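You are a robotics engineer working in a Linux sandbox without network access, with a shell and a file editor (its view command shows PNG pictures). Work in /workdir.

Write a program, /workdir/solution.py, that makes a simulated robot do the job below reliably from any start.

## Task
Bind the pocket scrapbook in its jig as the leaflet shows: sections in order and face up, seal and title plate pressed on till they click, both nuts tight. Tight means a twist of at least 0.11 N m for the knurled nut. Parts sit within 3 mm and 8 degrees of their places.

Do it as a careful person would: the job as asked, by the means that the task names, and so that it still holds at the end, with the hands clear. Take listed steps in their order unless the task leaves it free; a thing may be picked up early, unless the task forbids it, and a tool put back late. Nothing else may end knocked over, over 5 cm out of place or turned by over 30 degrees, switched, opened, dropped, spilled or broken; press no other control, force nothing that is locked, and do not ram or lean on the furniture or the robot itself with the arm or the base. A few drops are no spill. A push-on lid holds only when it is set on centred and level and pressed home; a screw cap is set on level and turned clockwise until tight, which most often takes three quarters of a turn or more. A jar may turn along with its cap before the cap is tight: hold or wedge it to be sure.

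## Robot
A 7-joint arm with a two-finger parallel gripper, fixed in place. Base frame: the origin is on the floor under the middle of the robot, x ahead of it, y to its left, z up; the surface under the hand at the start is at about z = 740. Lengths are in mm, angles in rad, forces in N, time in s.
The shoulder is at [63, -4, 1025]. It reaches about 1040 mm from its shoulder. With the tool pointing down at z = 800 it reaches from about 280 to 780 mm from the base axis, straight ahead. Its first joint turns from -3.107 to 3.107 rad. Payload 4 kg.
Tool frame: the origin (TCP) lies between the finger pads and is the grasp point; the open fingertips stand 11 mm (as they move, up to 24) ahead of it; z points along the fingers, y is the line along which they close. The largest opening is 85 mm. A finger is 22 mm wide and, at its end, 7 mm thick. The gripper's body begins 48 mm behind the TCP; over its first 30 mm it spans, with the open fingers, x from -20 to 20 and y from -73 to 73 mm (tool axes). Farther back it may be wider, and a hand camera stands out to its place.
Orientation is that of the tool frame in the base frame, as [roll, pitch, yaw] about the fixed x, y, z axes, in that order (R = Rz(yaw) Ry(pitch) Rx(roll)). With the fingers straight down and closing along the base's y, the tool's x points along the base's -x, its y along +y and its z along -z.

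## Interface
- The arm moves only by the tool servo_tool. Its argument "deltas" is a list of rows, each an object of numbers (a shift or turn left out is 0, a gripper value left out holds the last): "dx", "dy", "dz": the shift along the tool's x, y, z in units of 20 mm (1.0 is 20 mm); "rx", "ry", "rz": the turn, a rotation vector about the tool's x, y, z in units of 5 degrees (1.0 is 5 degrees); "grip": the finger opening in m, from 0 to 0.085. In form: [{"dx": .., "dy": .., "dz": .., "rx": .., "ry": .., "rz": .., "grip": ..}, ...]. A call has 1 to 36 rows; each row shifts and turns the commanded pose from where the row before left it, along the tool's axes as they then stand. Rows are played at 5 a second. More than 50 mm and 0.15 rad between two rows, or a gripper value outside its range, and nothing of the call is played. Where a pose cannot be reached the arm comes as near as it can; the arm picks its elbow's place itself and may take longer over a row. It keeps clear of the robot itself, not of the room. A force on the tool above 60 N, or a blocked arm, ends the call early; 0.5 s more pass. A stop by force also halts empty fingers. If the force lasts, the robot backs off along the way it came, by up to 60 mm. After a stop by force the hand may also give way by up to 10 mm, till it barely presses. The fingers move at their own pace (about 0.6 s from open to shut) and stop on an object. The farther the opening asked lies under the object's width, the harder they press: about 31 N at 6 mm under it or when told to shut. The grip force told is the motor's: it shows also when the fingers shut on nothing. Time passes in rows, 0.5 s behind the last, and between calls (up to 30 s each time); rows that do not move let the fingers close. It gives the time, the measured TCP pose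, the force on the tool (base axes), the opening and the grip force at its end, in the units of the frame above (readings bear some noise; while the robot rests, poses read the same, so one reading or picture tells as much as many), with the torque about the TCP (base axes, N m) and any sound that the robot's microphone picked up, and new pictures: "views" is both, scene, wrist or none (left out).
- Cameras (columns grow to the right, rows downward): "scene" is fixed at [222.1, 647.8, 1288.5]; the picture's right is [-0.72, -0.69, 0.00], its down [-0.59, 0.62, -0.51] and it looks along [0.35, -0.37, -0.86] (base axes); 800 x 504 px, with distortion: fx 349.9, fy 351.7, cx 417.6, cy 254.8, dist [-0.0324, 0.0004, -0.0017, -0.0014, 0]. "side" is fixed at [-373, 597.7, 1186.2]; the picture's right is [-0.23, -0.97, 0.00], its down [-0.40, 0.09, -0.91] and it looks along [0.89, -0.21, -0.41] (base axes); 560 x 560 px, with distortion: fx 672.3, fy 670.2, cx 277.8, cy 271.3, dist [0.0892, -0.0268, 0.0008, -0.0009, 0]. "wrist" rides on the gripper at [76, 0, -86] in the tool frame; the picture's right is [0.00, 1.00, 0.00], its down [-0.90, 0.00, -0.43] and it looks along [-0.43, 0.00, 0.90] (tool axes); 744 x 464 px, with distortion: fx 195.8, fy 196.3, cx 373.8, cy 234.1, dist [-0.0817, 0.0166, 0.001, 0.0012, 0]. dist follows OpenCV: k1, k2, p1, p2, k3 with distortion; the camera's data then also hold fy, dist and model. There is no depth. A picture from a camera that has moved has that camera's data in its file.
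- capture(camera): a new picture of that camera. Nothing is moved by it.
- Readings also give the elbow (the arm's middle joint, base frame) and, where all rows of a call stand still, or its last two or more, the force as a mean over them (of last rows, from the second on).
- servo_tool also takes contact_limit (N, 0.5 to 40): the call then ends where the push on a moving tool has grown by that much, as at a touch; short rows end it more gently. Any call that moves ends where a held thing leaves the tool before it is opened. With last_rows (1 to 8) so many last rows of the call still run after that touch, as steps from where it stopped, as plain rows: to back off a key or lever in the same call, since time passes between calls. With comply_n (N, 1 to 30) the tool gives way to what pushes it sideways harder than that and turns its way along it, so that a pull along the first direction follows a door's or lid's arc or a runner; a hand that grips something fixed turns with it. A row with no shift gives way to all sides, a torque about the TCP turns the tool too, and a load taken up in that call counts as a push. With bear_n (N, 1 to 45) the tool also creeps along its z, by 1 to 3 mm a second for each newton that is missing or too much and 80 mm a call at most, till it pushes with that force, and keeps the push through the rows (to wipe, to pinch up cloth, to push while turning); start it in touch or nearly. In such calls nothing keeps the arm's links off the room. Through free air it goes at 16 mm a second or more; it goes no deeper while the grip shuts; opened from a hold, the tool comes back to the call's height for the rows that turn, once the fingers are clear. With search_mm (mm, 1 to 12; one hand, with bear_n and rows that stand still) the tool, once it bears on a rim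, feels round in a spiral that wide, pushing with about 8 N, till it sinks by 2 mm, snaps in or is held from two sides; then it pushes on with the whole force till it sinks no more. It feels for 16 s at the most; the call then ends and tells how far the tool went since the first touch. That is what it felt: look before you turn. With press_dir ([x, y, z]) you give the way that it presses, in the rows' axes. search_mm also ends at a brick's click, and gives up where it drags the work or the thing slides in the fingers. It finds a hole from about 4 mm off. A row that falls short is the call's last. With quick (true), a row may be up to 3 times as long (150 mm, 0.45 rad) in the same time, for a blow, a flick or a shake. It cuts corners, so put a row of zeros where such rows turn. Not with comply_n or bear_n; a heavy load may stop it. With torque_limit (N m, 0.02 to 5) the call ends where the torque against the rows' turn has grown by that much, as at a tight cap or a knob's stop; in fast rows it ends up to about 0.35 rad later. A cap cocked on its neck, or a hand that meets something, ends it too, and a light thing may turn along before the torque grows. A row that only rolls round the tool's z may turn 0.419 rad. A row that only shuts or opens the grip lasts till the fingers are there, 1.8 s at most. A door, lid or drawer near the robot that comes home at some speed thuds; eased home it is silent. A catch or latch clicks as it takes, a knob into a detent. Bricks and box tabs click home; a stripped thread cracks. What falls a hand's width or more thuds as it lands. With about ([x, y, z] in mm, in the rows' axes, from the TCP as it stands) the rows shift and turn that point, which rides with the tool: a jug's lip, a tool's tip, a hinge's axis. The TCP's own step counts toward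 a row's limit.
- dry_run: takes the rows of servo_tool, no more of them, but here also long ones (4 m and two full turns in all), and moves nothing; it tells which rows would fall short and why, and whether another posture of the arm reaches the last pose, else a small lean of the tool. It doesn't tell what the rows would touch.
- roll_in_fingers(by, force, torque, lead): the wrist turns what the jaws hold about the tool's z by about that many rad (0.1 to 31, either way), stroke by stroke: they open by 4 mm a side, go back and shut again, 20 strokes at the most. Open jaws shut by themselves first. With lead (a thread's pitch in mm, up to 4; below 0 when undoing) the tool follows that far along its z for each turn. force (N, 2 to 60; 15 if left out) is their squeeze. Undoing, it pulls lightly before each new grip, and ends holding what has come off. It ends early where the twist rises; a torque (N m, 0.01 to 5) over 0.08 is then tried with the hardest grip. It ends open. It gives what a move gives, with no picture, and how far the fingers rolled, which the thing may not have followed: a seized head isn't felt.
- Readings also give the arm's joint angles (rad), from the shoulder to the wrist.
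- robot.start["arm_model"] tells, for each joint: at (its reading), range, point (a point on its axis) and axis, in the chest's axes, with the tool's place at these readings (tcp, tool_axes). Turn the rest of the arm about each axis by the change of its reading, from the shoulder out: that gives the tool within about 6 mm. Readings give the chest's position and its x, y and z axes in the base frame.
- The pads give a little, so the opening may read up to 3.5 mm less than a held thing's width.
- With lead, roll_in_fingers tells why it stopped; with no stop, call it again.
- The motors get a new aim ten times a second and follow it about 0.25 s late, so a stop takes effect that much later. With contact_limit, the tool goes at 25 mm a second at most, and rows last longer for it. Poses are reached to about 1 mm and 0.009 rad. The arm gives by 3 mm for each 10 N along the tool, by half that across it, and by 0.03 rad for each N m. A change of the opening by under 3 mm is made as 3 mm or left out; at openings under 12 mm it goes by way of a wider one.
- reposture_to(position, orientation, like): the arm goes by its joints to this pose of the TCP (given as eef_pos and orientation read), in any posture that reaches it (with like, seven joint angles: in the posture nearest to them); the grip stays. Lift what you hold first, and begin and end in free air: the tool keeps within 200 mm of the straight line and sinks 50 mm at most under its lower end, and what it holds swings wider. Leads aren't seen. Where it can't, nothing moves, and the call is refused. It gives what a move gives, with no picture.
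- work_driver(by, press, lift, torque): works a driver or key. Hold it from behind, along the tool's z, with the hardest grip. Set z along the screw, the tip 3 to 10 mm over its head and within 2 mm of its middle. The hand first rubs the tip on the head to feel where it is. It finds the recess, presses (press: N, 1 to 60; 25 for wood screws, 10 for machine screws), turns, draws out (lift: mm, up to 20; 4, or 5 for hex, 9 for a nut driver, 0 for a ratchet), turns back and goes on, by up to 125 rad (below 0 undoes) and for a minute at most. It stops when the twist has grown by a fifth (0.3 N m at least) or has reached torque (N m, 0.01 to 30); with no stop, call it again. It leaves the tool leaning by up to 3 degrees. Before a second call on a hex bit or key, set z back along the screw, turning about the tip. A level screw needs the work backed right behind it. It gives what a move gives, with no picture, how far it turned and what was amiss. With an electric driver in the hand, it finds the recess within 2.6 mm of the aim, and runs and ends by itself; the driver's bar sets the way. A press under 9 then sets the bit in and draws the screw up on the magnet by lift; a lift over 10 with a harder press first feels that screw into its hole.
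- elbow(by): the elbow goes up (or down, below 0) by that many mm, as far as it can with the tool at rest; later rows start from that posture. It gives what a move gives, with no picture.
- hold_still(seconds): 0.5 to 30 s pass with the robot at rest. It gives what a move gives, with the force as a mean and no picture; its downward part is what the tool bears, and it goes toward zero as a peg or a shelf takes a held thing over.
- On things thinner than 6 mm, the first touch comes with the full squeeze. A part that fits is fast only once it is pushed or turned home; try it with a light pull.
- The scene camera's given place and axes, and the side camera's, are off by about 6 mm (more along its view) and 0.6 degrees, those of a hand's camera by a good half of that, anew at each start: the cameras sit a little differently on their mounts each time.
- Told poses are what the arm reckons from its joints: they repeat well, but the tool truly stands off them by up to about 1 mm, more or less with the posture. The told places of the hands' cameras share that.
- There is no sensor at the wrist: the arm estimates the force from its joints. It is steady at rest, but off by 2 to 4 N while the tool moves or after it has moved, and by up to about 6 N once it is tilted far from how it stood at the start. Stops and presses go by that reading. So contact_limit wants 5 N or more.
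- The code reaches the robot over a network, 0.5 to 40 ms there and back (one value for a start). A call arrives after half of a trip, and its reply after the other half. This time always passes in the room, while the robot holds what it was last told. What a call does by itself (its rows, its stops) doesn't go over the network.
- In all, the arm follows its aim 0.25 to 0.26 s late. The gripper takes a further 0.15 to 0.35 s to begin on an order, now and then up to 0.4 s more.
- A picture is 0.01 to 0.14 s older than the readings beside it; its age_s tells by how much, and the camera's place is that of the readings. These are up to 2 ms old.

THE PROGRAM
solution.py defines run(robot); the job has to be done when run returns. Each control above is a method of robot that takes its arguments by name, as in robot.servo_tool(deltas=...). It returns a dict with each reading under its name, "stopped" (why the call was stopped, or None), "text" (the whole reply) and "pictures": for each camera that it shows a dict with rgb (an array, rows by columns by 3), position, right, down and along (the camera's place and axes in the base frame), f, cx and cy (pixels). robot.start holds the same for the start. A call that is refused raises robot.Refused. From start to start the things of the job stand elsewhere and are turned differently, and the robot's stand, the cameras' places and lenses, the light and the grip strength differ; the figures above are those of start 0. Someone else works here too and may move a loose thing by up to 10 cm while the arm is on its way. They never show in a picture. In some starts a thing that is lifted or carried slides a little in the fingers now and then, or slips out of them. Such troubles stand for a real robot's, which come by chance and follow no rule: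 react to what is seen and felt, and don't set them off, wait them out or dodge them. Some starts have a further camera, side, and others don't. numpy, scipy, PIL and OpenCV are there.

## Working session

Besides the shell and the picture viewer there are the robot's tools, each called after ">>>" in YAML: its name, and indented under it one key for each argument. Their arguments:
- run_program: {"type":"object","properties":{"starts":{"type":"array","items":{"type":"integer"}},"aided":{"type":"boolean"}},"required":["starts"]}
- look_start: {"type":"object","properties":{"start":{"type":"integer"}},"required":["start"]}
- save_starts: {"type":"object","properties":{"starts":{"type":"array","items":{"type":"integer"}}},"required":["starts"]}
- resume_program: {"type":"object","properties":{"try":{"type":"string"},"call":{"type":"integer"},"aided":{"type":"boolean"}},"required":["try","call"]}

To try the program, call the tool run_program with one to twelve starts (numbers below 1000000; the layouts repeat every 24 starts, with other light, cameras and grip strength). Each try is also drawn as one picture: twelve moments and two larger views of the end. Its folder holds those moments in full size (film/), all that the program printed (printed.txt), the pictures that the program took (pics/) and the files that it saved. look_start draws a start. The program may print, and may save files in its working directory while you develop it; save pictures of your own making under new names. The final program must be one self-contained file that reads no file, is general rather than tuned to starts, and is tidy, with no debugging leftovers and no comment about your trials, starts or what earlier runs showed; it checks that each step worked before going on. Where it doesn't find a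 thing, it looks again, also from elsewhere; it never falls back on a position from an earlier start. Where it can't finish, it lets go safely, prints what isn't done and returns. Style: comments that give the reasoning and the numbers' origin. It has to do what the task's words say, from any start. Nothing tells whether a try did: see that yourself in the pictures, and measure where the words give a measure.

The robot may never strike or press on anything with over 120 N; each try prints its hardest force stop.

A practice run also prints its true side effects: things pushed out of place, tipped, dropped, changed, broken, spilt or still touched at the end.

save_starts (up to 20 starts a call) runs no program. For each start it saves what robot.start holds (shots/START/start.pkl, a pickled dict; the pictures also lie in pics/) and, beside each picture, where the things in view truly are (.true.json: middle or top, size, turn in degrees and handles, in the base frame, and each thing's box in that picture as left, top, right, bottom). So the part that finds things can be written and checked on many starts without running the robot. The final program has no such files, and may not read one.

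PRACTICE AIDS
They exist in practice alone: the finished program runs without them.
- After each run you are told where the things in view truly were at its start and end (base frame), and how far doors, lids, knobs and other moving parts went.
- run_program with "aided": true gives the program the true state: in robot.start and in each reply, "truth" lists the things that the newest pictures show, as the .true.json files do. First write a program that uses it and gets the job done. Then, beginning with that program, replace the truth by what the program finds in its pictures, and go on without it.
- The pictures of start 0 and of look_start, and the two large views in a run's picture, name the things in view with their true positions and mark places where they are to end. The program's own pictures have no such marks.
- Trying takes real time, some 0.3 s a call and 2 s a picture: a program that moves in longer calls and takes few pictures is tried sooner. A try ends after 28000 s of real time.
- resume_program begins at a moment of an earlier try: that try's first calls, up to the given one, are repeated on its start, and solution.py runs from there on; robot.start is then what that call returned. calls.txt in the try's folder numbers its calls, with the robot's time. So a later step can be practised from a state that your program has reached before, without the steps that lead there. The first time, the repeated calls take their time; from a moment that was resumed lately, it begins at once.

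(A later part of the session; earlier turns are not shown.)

```bash
cd /workdir && wc -l src/* dev/log.py && cat dev/build.sh && cat src/00_head* src/10_camera* src/15_search*
```

```text
    13 src/00_head.py
   355 src/10_camera.py
    58 src/15_search.py
   147 src/20_arm.py
   368 src/30_parts.py
    87 src/40_book.py
   210 src/50_stock.py
   114 src/57_grasp.py
   631 src/60_job.py
    87 dev/log.py
  2070 total
#!/bin/bash
# build.sh [extra files]: concatenates src/*.py (+extras) into solution.py
cd /workdir; cat src/*.py "$@" > solution.py; python -m py_compile solution.py && wc -l solution.py
"""Binds the pocket scrapbook."""
import contextlib
import copy
import functools
import itertools
import math

import cv2
import numpy as np
from scipy.optimize import linear_sum_assignment
from scipy.spatial.transform import Rotation


# ---------------------------------------------------------------- geometry

UP = np.array([0.0, 0.0, 1.0])


def heading(angle):
    """Level unit vector at this angle from the base's x."""
    return np.array([math.cos(angle), math.sin(angle), 0.0])


def bearing(vector):
    return math.atan2(vector[1], vector[0])


def wrap(angle):
    return (angle + math.pi) % (2 * math.pi) - math.pi


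def turn(rotation_vector):
    return cv2.Rodrigues(np.asarray(rotation_vector, float))[0]


def turn_vector(matrix):
    return Rotation.from_matrix(matrix).as_rotvec()


def unit(vectors):
    return vectors / (np.linalg.norm(vectors, axis=-1, keepdims=True) + 1e-12)


def at_height(point, z):
    return np.array([point[0], point[1], z], float)


def level_gap(a, b):
    return math.hypot(a[0] - b[0], a[1] - b[1])


def ramp(value, bad, good):
    return float(np.clip((value - bad) / (good - bad), 0, 1))


class Pose:
    """A frame: origin p (mm) and axes R (columns). pose(points) gives its points in the parent frame."""

    def __init__(self, p, R=np.eye(3)):
        self.p, self.R = np.array(p, float), np.array(R, float)

    @staticmethod
    def level(p, yaw):
        return Pose(p, turn(UP * yaw))

    def __call__(self, points):
        return np.asarray(points, float) @ self.R.T + self.p

    def __matmul__(self, other):
        return Pose(self(other.p), self.R @ other.R)

    def local(self, points):
        return (np.asarray(points, float) - self.p) @ self.R

    def inverse(self):
        return Pose(-self.p @ self.R, self.R.T)

    def shifted(self, by):
        return Pose(self.p + by, self.R)

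    def at_height(self, z):
        return Pose(at_height(self.p, z), self.R)

    def along_sight(self, eye, z):
        """Slid along the line from eye to height z: one picture tells a direction much better than a distance."""
        return self.shifted((self.p - eye) * (z - self.p[2]) / (self.p[2] - eye[2]))

    def nudged(self, six):
        """Shifted by six[:3] and turned about its own origin by six[3:], both in the parent's axes."""
        return Pose(self.p + six[:3], turn(six[3:]) @ self.R)

    def spun(self, angle):
        return Pose(self.p, self.R @ turn(UP * angle))

    @property
    def yaw(self):
        return bearing(self.R[:, 0])

    @property
    def tilt(self):
        return math.acos(min(1.0, abs(self.R[2, 2])))


def alike(a, b, mm, rad):
    return np.linalg.norm(a.p - b.p) < mm and np.linalg.norm(turn_vector(a.R.T @ b.R)) < rad


# ---------------------------------------------------------------- pictures

def fingertip(opening):
    """How far the fingertips stand ahead of the TCP; felt by touching the table at these openings."""
    return float(np.interp(opening, [0, 16, 28, 40, 54, 66, 85], [24.0, 24.3, 23.9, 22.8, 20.6, 17.4, 11.0]))


def box_corners(xs, ys, zs):
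    return np.array([(x, y, z) for x in xs for y in ys for z in zs], float)


def hand_hulls(opening):
    """Convex pieces that cover the gripper, in the tool frame: body, then pad, back and links of each finger."""
    tip, half = fingertip(opening), opening / 2
    hulls = [np.vstack([box_corners((-16, 16), (-35, 35), (-49,)), box_corners((-38, 38), (-45, 45), (-75, -100))])]
    for side in (-1, 1):
        def span(x, inner, outer, *zs):
            return box_corners((-x, x), (side * inner, side * outer), zs)

        knuckle = span(14, half + 6, half + 16, tip - 38)
        hulls += [span(11, half, half + 7.5, tip, tip - 38), np.vstack([span(8, half + 6, half + 10, tip - 8), knuckle]),
                  np.vstack([knuckle, span(19, half + 5, half + 22, tip - 50), span(20, 8, 64 + half / 4, -62, -90)])]
    return hulls


class View:
    """One picture and its camera. mount is the found error of the hand camera's told pose, in its own axes."""

    def __init__(self, picture, mount=np.zeros(6), tool=None, opening=0.0):
        self.rgb = np.asarray(picture["rgb"], np.float32)
        u, _, vt = np.linalg.svd(np.array([picture["right"], picture["down"], picture["along"]], float).T)
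        self.told = Pose(picture["position"], u @ vt)
        self.focal = np.array([picture["f"], picture.get("fy", picture["f"])], float)
        self.middle = np.array([picture["cx"], picture["cy"]], float)
        self.dist = np.array(picture.get("dist", np.zeros(5)), float)
        self.tool, self.opening = tool, opening
        self.remount(mount)
        self.clear = np.ones(self.rgb.shape[:2], np.uint8)
        if tool is not None:
            for hull in hand_hulls(opening):
                self.blank(tool(hull))

    def remount(self, mount):
        self.camera = self.told @ Pose(mount[:3], turn(mount[3:]))

    def recoloured(self, rgb):
        other = copy.copy(self)
        other.rgb = np.asarray(rgb, np.float32)
        return other

    def through_lens(self, rays):
        """The pixels for these slopes (right, down) of the line of sight."""
        x, y = rays[..., 0], rays[..., 1]
        r2 = np.minimum(x * x + y * y, 9.0)  # the lens polynomial means nothing far outside the picture
        k1, k2, p1, p2, k3 = self.dist
        gain = 1 + r2 * (k1 + r2 * (k2 + r2 * k3))
        return self.middle + self.focal * np.stack([x * gain + 2 * p1 * x * y + p2 * (r2 + 2 * x * x),
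                                                    y * gain + p1 * (r2 + 2 * y * y) + 2 * p2 * x * y], -1)

    def project(self, points):
        local = self.camera.local(points)
        depth = local[..., 2:]
        return np.where(depth > 1.0, self.through_lens(local[..., :2] / np.maximum(depth, 1.0)), -1e4)

    def blank(self, hull, margin=2):
        """Leaves out the part of the picture that a convex body covers."""
        local = self.camera.local(hull)
        ring = cv2.convexHull((local[:, :2] / np.maximum(local[:, 2:], 8.0)).astype(np.float32))
        # Points between the corners follow the bend that the wide lens gives a straight edge.
        rays = ring + (np.roll(ring, -1, 0) - ring) * np.linspace(0, 1, 20)[:, None]
        outline = [self.through_lens(rays.reshape(-1, 2)).round().astype(np.int32)]
        cv2.fillPoly(self.clear, outline, 0)
        cv2.polylines(self.clear, outline, True, 0, 2 * margin)

    def sample(self, pixels):
        """Colours at these pixels, and whether each lies in the picture and clear of the hand."""
        grid = pixels.reshape(pixels.shape[0], -1, 2).astype(np.float32)
        colours = cv2.remap(self.rgb, grid, None, cv2.INTER_CUBIC, borderMode=cv2.BORDER_REPLICATE)
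        seen = cv2.remap(self.clear, grid, None, cv2.INTER_NEAREST) > 0
        return colours.reshape(pixels.shape[:-1] + (3,)), seen.reshape(pixels.shape[:-1])

    def colours(self, pose, outline):
        """The colours in sight along an outline, lifted off zero so that ratios hold in deep shade."""
        colours, seen = self.sample(self.project(pose(outline.points.reshape(-1, 3))))
        return np.maximum(colours[seen], 0) + 8 if seen.any() else np.ones((1, 3))

    def plan(self, pose, half, step):
        """The picture redrawn on a plane: rows run along the pose's y, columns along its x."""
        xs, ys = (np.arange(-round(h / step), round(h / step) + 1) * step for h in half)
        points = pose(np.stack(np.broadcast_arrays(xs[None, :], ys[:, None], 0.0), -1))
        return self.sample(self.project(points)) + (points,)


# ---------------------------------------------------------------- fitting outlines to pictures

SAMPLES = 6  # per piece of an outline; their mean profile evens out grain and printed patterns


class Outline:
    """Short pieces of a thing's edges in its own frame.

    points, out (away from the thing) and along are pieces x SAMPLES x 3. sign is +1 where the outside is the
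    brighter side, -1 where it is the darker, 0 where that isn't known.
    """

    def __init__(self, points, out, along, sign=0, weight=1.0):
        self.points = np.asarray(points, float)
        self.out, self.along = (np.broadcast_to(v, self.points.shape) for v in (out, along))
        self.sign, self.weight = (np.broadcast_to(v, len(self.points)).astype(float) for v in (sign, weight))

    def __add__(self, other):
        return Outline(*(np.concatenate([getattr(self, name), getattr(other, name)])
                         for name in ("points", "out", "along", "sign", "weight")))

    def only(self, keep):
        return Outline(self.points[keep], self.out[keep], self.along[keep], self.sign[keep], self.weight[keep])

    def moved(self, by, trust=1.0):
        return Outline(self.points + by, self.out, self.along, self.sign, self.weight * trust)

    def facing(self, eye):
        """Tangent of the angle under which the wall below each piece is seen; below 0 the wall is hidden."""
        sight = eye - self.points.mean(1)
        return (sight * self.out.mean(1)).sum(1) / np.maximum(sight[:, 2], 1.0)

    def upper_rim(self, eye):
        """A wall in view adds its foot as a second edge close by, so its rim is trusted less."""
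        return Outline(self.points, self.out, self.along, self.sign,
                       self.weight * np.where(self.facing(eye) > 0.03, 0.3, 1.0))

    def silhouette(self, eye, height):
        """The outer edge of a body of one colour: the foot of walls in view, the rim of the others."""
        drop = np.where(self.facing(eye) > 0, height, 0.0)[:, None, None] * UP
        return Outline(self.points - drop, self.out, self.along, self.sign, self.weight)


def joined(outlines):
    first, *others = outlines
    return sum(others, first)


def spread(pieces):
    return ((np.arange(pieces * SAMPLES) + 0.5) / (pieces * SAMPLES)).reshape(pieces, SAMPLES, 1)


def line(start, end, out, piece=10.0, **kind):
    start, end = np.asarray(start, float), np.asarray(end, float)
    pieces = max(1, round(np.linalg.norm(end - start) / piece))
    return Outline(start + spread(pieces) * (end - start), out, unit(end - start), **kind)


def polygon(corners, z=0.0, trim=1.5, piece=10.0, **kind):
    """Sides of a polygon, each cut short by trim at its corners, which blur rounds off."""
    corners = np.array([at_height(c, z) for c in corners])
    following = np.roll(corners, -1, 0)
    sense = np.sign(np.cross(corners, following)[:, 2].sum())
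    return joined(line(a + unit(b - a) * trim, b - unit(b - a) * trim, sense * np.cross(unit(b - a), UP), piece, **kind)
                  for a, b in zip(corners, following))


def rectangle(half, **kind):
    x, y = half
    return polygon([(x, -y), (x, y), (-x, y), (-x, -y)], **kind)


def circle(centre, radius, pieces=8, **kind):
    angles = spread(pieces)[..., 0] * 2 * math.pi
    out = np.stack([np.cos(angles), np.sin(angles), 0 * angles], -1)
    return Outline(np.asarray(centre, float) + radius * out, out, np.cross(UP, out), **kind)


def rod(eye, foot, low, high, radius, **kind):
    """The two silhouette lines of an upright rod."""
    foot = np.asarray(foot, float)
    sight = at_height(eye - foot, 0.0)
    side = unit(np.cross(UP, sight))
    left, right = (line(foot + s * radius * side + low * UP, foot + s * radius * side + high * UP, s * side, **kind)
                   for s in (-1, 1))
    return left + right


class Edges:
    """Where a picture shows the pieces of an outline, looked for within reach pixels of a supposed pose."""

    def __init__(self, view, outline, pose, reach):
        world = pose(outline.points)
        pixels = view.project(world)
        along = unit(view.project(world + 0.5 * outline.along @ pose.R.T) - pixels)
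        normal = along[..., ::-1] * [1, -1]
        outward = view.project(world + 0.5 * outline.out @ pose.R.T) - pixels
        normal = normal * np.where((normal * outward).sum(-1, keepdims=True) < 0, -1, 1)
        steps = np.arange(-reach - 1.0, reach + 1.01, 0.25)
        colours, seen = view.sample(pixels[:, :, None] + normal[:, :, None] * steps[:, None])
        profile = colours.mean(1)
        # The step over 1.5 pixels, relative to the brightness there, so that shade and full light count alike.
        step = (profile[:, 6:] - profile[:, :-6]) / (profile.mean((1, 2)) + 40)[:, None, None]
        strength = np.sqrt((step ** 2).mean(-1))
        strength[step.mean(-1) * outline.sign[:, None] < 0] = 0
        offsets, inner = steps[4:-4], strength[:, 1:-1]
        peak = (inner >= strength[:, :-2]) & (inner > strength[:, 2:])
        best = (peak * inner * np.exp(-(offsets / reach) ** 2)).argmax(1)
        rows = np.arange(len(best))
        before, top, after = (strength[rows, best + k] for k in range(3))
        offset = offsets[best] + 0.125 * (before - after) / np.minimum(before - 2 * top + after, -1e-6)
        visible = seen[:, :, len(steps) // 2 - 4:len(steps) // 2 + 5].all((1, 2)) & seen[rows, :, best + 4].all(1)
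        found = visible & peak[rows, best] & (top > 0.025)
        self.view, self.outline, self.found, self.visible = view, outline, found, visible
        self.points, self.normal = outline.points[found], normal[found]
        self.target = (pixels * normal).sum(-1).mean(1)[found] + offset[found]
        self.weight = (outline.weight * np.minimum(top / 0.12, 1.0))[found]

    def errors(self, pose):
        return (self.view.project(pose(self.points)) * self.normal).sum(-1).mean(1) - self.target


EDGE_NOISE = 0.35  # pixels; the scatter of a piece about a good fit


class Fit:
    """The pose of a thing from its outline in one or more views.

    shape(eye) gives the outline as seen from eye (in the thing's frame). The guess holds the result with the
    spreads in sigma (mm, rad; its own axes). Where mount is given, the hand camera's mount is refined too.
    support is the share of the pieces in sight that lie on an edge; shown is the share in sight.
    """

    def __init__(self, views, shape, guess, sigma, reaches=(5, 3, 2, 1.5), mount=None):
        sigma = np.array(sigma if mount is None else (*sigma, *MOUNT_SIGMA), float)
        state = np.zeros(6) if mount is None else np.r_[np.zeros(6), mount]

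        def pose_at(values):
            if mount is not None:
                for view in views:
                    view.remount(values[6:])
            return guess @ Pose(values[:3], turn(values[3:6]))

        def errors_at(values):
            pose = pose_at(values)
            return np.concatenate([e.errors(pose) for e in edges])

        probe = np.tile([1e-2] * 3 + [1e-4] * 3, len(state) // 6)
        for reach in reaches:
            pose = pose_at(state)
            edges = [Edges(view, shape(pose.local(view.camera.p)), pose, reach) for view in views]
            weight = np.concatenate([e.weight for e in edges])
            errors = errors_at(state)
            slopes = np.stack([errors_at(state + d) - errors for d in np.diag(probe)], 1) / probe
            change = np.zeros(len(state))
            for width in np.geomspace(reach, max(reach / 4, 0.5), 6):  # stray edges lose their say step by step
                trust = weight / (1 + ((errors + slopes @ change) / width) ** 2) ** 2 / EDGE_NOISE ** 2
                normal = slopes.T @ (slopes * trust[:, None]) + np.diag(sigma ** -2)
                change = -np.linalg.solve(normal, slopes.T @ (trust * errors) + state / sigma ** 2)
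            state = state + change
        self.pose, self.mount, self.edges = pose_at(state), state[6:], edges
        in_sight = sum((e.outline.weight * e.visible).sum() for e in edges)
        self.support = (weight * np.exp(-(errors_at(state) / 0.9) ** 2)).sum() / max(in_sight, 1e-6)
        self.shown = in_sight / sum(e.outline.weight.sum() for e in edges)


# The hand camera is told to be off by about 3.5 mm (more along its view) and 0.35 degrees.
MOUNT_SIGMA = (5.0, 5.0, 10.0, 0.01, 0.01, 0.01)


# ---------------------------------------------------------------- searching pictures

class Plan:
    """A picture redrawn from above on a level plane, to be searched for outlines."""

    def __init__(self, view, centre, half, step):
        self.view, self.step = view, step
        self.rgb, self.seen, self.points = view.plan(Pose(centre), (half, half), step)
        # Very flat lines of sight smear the picture beyond use.
        sight = view.camera.p - self.points
        self.seen &= sight[..., 2] > 0.42 * np.linalg.norm(sight, axis=-1)
        smooth = cv2.GaussianBlur(self.rgb, (0, 0), 0.7)
        level = smooth.mean(-1, keepdims=True) + 40
        gx, gy = (cv2.Sobel(smooth, cv2.CV_32F, dx, 1 - dx) / 8 / level for dx in (1, 0))
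        self.steepness = np.sqrt((gx * gx + gy * gy).mean(-1))
        # An edge's direction as a doubled angle is the same for either sense of the step, and sums to
        # nothing over a pattern. Its length nears 1 for a clear edge, however strong.
        scale = self.seen / (self.steepness ** 2 + 0.025 ** 2)
        self.field = [cv2.GaussianBlur((part.mean(-1) * scale).astype(np.float32), (0, 0), 0.6)
                      for part in (gx * gx - gy * gy, 2 * gx * gy)]

    def scores(self, outline, yaw):
        """For each place, the mean agreement of the edges there with the outline at this yaw (1 at best)."""
        R = turn(UP * yaw)
        points = outline.points.reshape(-1, 3) @ R.T
        angle = np.arctan2(*(outline.out.reshape(-1, 3) @ R.T)[:, 1::-1].T)
        weight = np.repeat(outline.weight, SAMPLES) / outline.weight.sum() / SAMPLES
        cells = np.round(points[:, 1::-1] / self.step).astype(int)
        half = np.abs(cells).max(0)
        total = 0
        for part, wave in zip(self.field, (np.cos, np.sin)):
            kernel = np.zeros(2 * half + 1, np.float32)
            np.add.at(kernel, tuple((cells + half).T), weight * wave(2 * angle))
            total = total + cv2.filter2D(part, -1, kernel, borderType=cv2.BORDER_CONSTANT)
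        return total

    def score(self, outline, pose):
        return self.scores(outline, pose.yaw).flat[np.linalg.norm(self.points - pose.p, axis=-1).argmin()]

    def matches(self, outline, yaws, least, apart, most=12):
        """The best places and yaws for a flat outline, at least apart mm from each other."""
        best, which = np.full(self.seen.shape, -1.0, np.float32), np.zeros(self.seen.shape)
        for yaw in yaws:
            scores = self.scores(outline, yaw)
            which[scores > best] = yaw
            best = np.maximum(best, scores)
        found = []
        while len(found) < most and best.max() > least:
            cell = np.unravel_index(best.argmax(), best.shape)
            found.append(Pose.level(self.points[cell], which[cell]))
            cv2.circle(best, (int(cell[1]), int(cell[0])), round(apart / self.step), -1.0, -1)
        return found


def half_turn(step_degrees):
    return np.radians(np.arange(0, 180, step_degrees))
```

```bash
cd /workdir && cat src/20_arm* && cat dev/log.py
```

```text
# ---------------------------------------------------------------- the arm

ROW_MM, ROW_RAD = 20.0, math.radians(5)  # servo_tool's units
MOST_ROWS = 36
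SHOULDER = np.array([60.0, 0.0, 1025.0])
WRIST_TO_TCP = 309.5  # from the arm's model, as is the 735 mm of upper arm and forearm together
REACH = 720.0  # shoulder to wrist, with the elbow still a little bent
MOST_WRIST_ROLL = math.radians(150)  # the last joint ends at 175 degrees
TOUCH = 6.0  # N; the force reading errs by up to 4 N while the arm moves


class Setback(Exception):
    """A step went wrong in a way that another try may mend."""


class Missing(Setback):
    """A part is nowhere to be seen."""


def downward(angle):
    """Tool axes with the fingers straight down and the camera's side (tool x) at this angle."""
    return np.c_[heading(angle), np.cross(-UP, heading(angle)), -UP]


def stance(pose):
    """A tool pose's roll against the direction away from the shoulder, and its lean in its own axes."""
    axis = np.cross(-UP, pose.R[:, 2])
    lean = unit(axis) * math.atan2(np.linalg.norm(axis), -pose.R[2, 2])
    upright = turn(-lean) @ pose.R
    return wrap(bearing(upright[:, 0]) - bearing(pose.p - SHOULDER)), lean @ upright


def in_reach(tool):
    wrist = tool((0, 0, -WRIST_TO_TCP))
    return (np.linalg.norm(wrist - SHOULDER) <= REACH and level_gap(wrist, SHOULDER) > 230
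            and abs(stance(tool)[0]) < MOST_WRIST_ROLL - 0.3 * tool.tilt)


def drawn_in(tool):
    """The same pose, shifted level toward the shoulder as far as it takes to reach it."""
    wrist = tool((0, 0, -WRIST_TO_TCP)) - SHOULDER
    excess = math.hypot(*wrist[:2]) - math.sqrt((REACH + 5) ** 2 - wrist[2] ** 2)
    return tool.shifted(-max(excess, 0.0) * unit(at_height(wrist, 0)))


def between(a, b, step):
    """Poses along the straight line from a to b. The hand rolls the way round that the last joint allows."""
    (roll_a, lean_a), (roll_b, lean_b) = stance(a), stance(b)
    first = roll_a + bearing(a.p - SHOULDER)
    roll = roll_b - roll_a + wrap(bearing(b.p - SHOULDER) - bearing(a.p - SHOULDER))
    swing = abs(roll) + np.linalg.norm(lean_b - lean_a)
    count = max(1, math.ceil(max(np.linalg.norm(b.p - a.p) / step, swing / 0.13)))  # a row turns 0.15 rad at most
    return [Pose(a.p + s * (b.p - a.p), downward(first + s * roll) @ turn(lean_a + s * (lean_b - lean_a)))
            for s in np.arange(1, count + 1) / count]


class Arm:
    """The controls in terms of poses. aim is the commanded pose, from which the next rows count."""

    def __init__(self, robot):
        self.robot = robot
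        self.mount = np.zeros(6)
        self.clicked = False
        self.read(robot.start)
        self.aim = self.pose

    def read(self, reply):
        self.reply = reply
        self.pose = Pose(reply["eef_pos"], Rotation.from_euler("xyz", reply["orientation"]).as_matrix())
        self.opening, self.stopped = reply["opening"], reply.get("stopped") or ""
        sounds = "".join(line for line in reply.get("text", "").splitlines() if line.startswith("heard"))
        self.clicked |= "snap" in sounds or "click" in sounds

    def rows(self, poses):
        rows = []
        for before, after in zip([self.aim] + poses, poses):
            step = np.r_[before.local(after.p) / ROW_MM, turn_vector(before.R.T @ after.R) / ROW_RAD]
            rows.append(dict(zip(("dx", "dy", "dz", "rx", "ry", "rz"), map(float, step))))
        return rows

    def play(self, poses, grip=None, **options):
        """Runs one row a pose. True if it ended at a touch that it was told to feel for."""
        for first in range(0, len(poses), MOST_ROWS):
            part = poses[first:first + MOST_ROWS]
            rows = self.rows(part)
            if grip is not None:
                rows[0]["grip"] = float(np.clip(grip, 0, 85)) / 1000
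            self.read(self.robot.servo_tool(deltas=rows, **options))
            self.aim = self.commanded([self.aim] + part, options)
            if self.stopped and options and "left the tool" not in self.stopped:
                return True
            if self.stopped:
                raise Setback(self.stopped)
        return False

    def commanded(self, poses, options):
        """Where the robot counts on from after a call along these poses."""
        if "row's line" in self.stopped:
            path = [pose for a, b in zip(poses, poses[1:]) for pose in between(a, b, 0.2)]
            return min(path, key=lambda pose: np.linalg.norm(pose.p - self.pose.p))
        last = poses[-1]
        if self.stopped or "bear_n" in options or np.linalg.norm(last.p - self.pose.p) > 5:
            return self.pose
        # The readings scatter about the commanded pose; leaning toward them keeps small errors from adding up.
        return last.nudged(0.4 * np.r_[self.pose.p - last.p, turn_vector(self.pose.R @ last.R.T)])

    def move(self, *goals, step=35.0, **options):
        """Goes through the goals, step mm a row, and rests for a row so that a picture shows the last pose."""
        poses = [self.aim]
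        for goal in goals:
            poses += map(drawn_in, between(poses[-1], goal, step))
        return self.play(poses[1:] + poses[-1:], **options)

    def feel(self, goal, step=3.0):
        """Goes slowly toward the goal; True if something was met on the way."""
        return self.move(goal, step=step, contact_limit=TOUCH)

    def rise(self, by, step=20.0):
        self.move(self.aim.shifted(by * UP), step=step)

    def settle(self, goal, within=0.4):
        """The joints stick and come to rest up to 1 mm off, elsewhere after each new approach of 3 mm or more."""
        for _ in range(6):
            self.move(goal.shifted(3 * UP), goal)
            twist = abs(turn_vector(self.pose.R @ goal.R.T)[2])
            if level_gap(self.pose.p, goal.p) + 20 * twist < within:
                break

    def grip(self, opening):
        self.play([self.aim], grip=opening)

    def bear(self, force, **options):
        self.play([self.aim] * 4, bear_n=force, **options)

    def wipe(self, way, force):
        """Slides the fingertips this way over what they touch, pressing down on it."""
        self.play(between(self.aim, self.aim.shifted(way), 4.0), bear_n=force, press_dir=list(-self.aim.R[2]))

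    def roll(self, **options):
        self.read(self.robot.roll_in_fingers(**options))
        self.aim = self.pose

    def look(self):
        picture = self.robot.capture(camera="wrist")["pictures"]["wrist"]
        return View(picture, self.mount, self.pose, self.opening)


# ---- dev logging
import json,os,sys,time,traceback
np.set_printoptions(precision=2,suppress=True,linewidth=200)
_n=[0]; _J=[None]; _L=open('log.txt','w')
def log(*a):
    j=_J[0]; print(f"[{j.arm.reply['time_s']:.0f} c{j.arm.calls} v{_n[0]}]" if j else '',*a,file=_L,flush=True)
def save(view,tag,arm=None):
    f=f'v{_n[0]:03d}_{tag}'; _n[0]+=1
    cv2.imwrite(f+'.png',view.rgb[...,::-1].astype(np.uint8),[cv2.IMWRITE_PNG_COMPRESSION,1])
    R=view.told.R
    d=dict(position=view.told.p.tolist(),right=R[:,0].tolist(),down=R[:,1].tolist(),along=R[:,2].tolist(),f=view.focal[0],fy=view.focal[1],cx=view.middle[0],cy=view.middle[1],dist=view.dist.tolist(),opening=view.opening)
    d.update(eef=view.tool.p.tolist(),ori=Rotation.from_matrix(view.tool.R).as_euler('xyz').tolist(),mount=list(map(float,arm.mount)))
    json.dump(d,open(f+'.json','w')); view.name=f; return view
def P(p,ref=None):
    if ref is None and _J[0].book: ref=_J[0].stock.layout if _J[0].stock else _J[0].book.pose
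    q=ref.inverse()@p if ref else p
    return f"({q.p[0]:.1f},{q.p[1]:.1f},{p.p[2]:.1f} y{math.degrees(q.yaw):.1f} t{math.degrees(q.tilt):.1f})"
def hook(cls,name,after=None,before=None):
    old=getattr(cls,name) if cls else globals()[name]
    def new(*a,**k):
        if before: before(*a,**k)
        r=old(*a,**k)
        if after: after(r,*a,**k)
        return r
    if cls: setattr(cls,name,new)
    else: globals()[name]=new
Arm.calls=-1
def _read(r,self,reply):
    self.calls+=1
    if self.stopped and 'as much as was asked' not in self.stopped: log('STOP',self.stopped[:110],P(self.pose),reply['force'],self.opening)
    if 'heard' in reply.get('text',''): log('HEARD',[l for l in reply['text'].splitlines() if 'heard' in l],reply['force'])
hook(Arm,'read',_read)
def _look(r,self):
    self.calls+=1; f=sys._getframe(2); f=f.f_back if f.f_code.co_name=='look_from' else f
    save(r,f.f_code.co_name,self)
hook(Arm,'look',_look)
def _init(r,self,robot): _J[0]=self
hook(Job,'__init__',_init)
hook(Job,'calibrate',lambda r,self,*a:log('cal',r,self.book.pose.p,round(math.degrees(self.book.pose.yaw),2),self.arm.mount*[1,1,1,57.3,57.3,57.3]))
hook(Job,'attempt',before=lambda self,step,*a:log('==',step.__name__,*[getattr(x,'name',x) for x in a],f'cpu {time.process_time():.0f}'))
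def _ci(r,self,part):
    t,g=r; log(' grasp',part.name,P(t.pose),'side',round(math.degrees(g.side)),'cost',g.cost,'lean',np.degrees(stance(g.tool)[1][:2]).round(),'roll',round(math.degrees(stance(g.over(t.pose))[0])),'doubt',round(t.doubt(part),1),'w',round(t.weight,2))
hook(Job,'close_in',_ci)
_D=open('data.jsonl','w')
def rec(kind,view,part,pose,**k):
    print(json.dumps(dict(kind=kind,view=view.name,part=part.name,p=pose.p.tolist(),R=pose.R.tolist(),table=_J[0].stock.table.tolist(),**k)),file=_D,flush=True)
def _me(r,self,part,views,guess):
    log('  measure q',round(r.quality,2),P(r.pose),'from',P(guess))
    for v in views: rec('measure',v,part,r.pose,q=r.quality)
hook(Job,'measure',_me)
def _note(r,self,view,part,centre,half,rests):
    for t in r: rec('note',view,part,t.pose,q=t.quality)
    if part not in BOARDS: log('  note',part.name,[(P(t.pose),round(float(t.quality),2)) for t in r])
hook(Stock,'note',_note)
def _sb(r,self):
    for b in BOARDS:
        t=self.stock.likeliest(b)
        log('  ',b.name,*((P(t.pose),'q',round(t.quality,2),'doubt',round(t.doubt(b),1),'next',round(min(t.doubt(o) for o in BOARDS if o is not b),1),'rival',round(min(o.doubt(b) for o in self.stock.boards if o is not t),1)) if t else ('NONE',)))
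    nm=self.stock.named(BOARDS[0]).values(); log('   tracks',len(self.stock.boards),'bare',len(self.stock.bare),'false',[(P(t.pose),round(float(t.quality),2),round(min(t.doubt(b) for b in BOARDS))) for t in self.stock.boards if t not in nm])
hook(Job,'survey_boards',_sb)
def _ch(r,self):
    d=self.grasp.tool@self.held; log('  hold',d.p,np.degrees(turn_vector(d.R)),'sup',round(r.support,2),'op',self.arm.opening); rec('held',r.edges[0].view,self.grasp.part,r.pose,q=r.quality)
hook(Job,'check_hold',_ch)
def _sa(self,pose): log('  book',P(pose))
hook(Book,'stand_at',before=_sa)
def _feel(r,self,goal,**k):
    if r or sys._getframe(2).f_code.co_name not in('take','recover'): log('  feel',sys._getframe(2).f_code.co_name,r,'above goal',round(self.pose.p[2]-goal.p[2],1),'side',(self.pose.p-goal.p)[:2],'F',self.reply['force'])
hook(Arm,'feel',_feel)
hook(Arm,'bear',lambda r,self,force:log('  bear',force,round(self.pose.p[2],1),self.reply['force'],self.clicked))
hook(Arm,'roll',lambda r,self,**k:log('  roll',P(self.pose),[l for l in self.reply['text'].splitlines() if any(w in l for w in('rolled','stroke','stopped'))],[k for k in self.reply if 'roll' in k]))
hook(Job,'set_aside',lambda r,self:log(' set aside at',P(self.track.pose)))
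hook(Job,'drag',before=lambda self,part,track:log(' DRAG',part.name,P(track.pose)))
hook(Arm,'wipe',lambda r,self,way,force:log('  wiped',way,P(self.pose),self.reply['force']))
hook(Arm,'grip',lambda r,self,opening:sys._getframe(2).f_code.co_name=='take' and log('  grip',round(opening),self.opening,self.reply['force']))
hook(Job,'refind_book',lambda r,*a:log(' REFIND BOOK'))
hook(Job,'push_down',lambda r,*a:log(' PUSH DOWN'))
hook(Stock,'forget',lambda r,self,part,track:sys._getframe(2).f_code.co_name!='take' and log('  FORGET',part.name,P(track.pose)))
_oi=Setback.__init__
def _si(self,m): log('SETBACK',m); _oi(self,m)
Setback.__init__=_si
_run=run
def run(robot):
    try: _run(robot)
    except Exception: log(traceback.format_exc()); raise
    log('END',f'cpu {time.process_time():.0f}')
```

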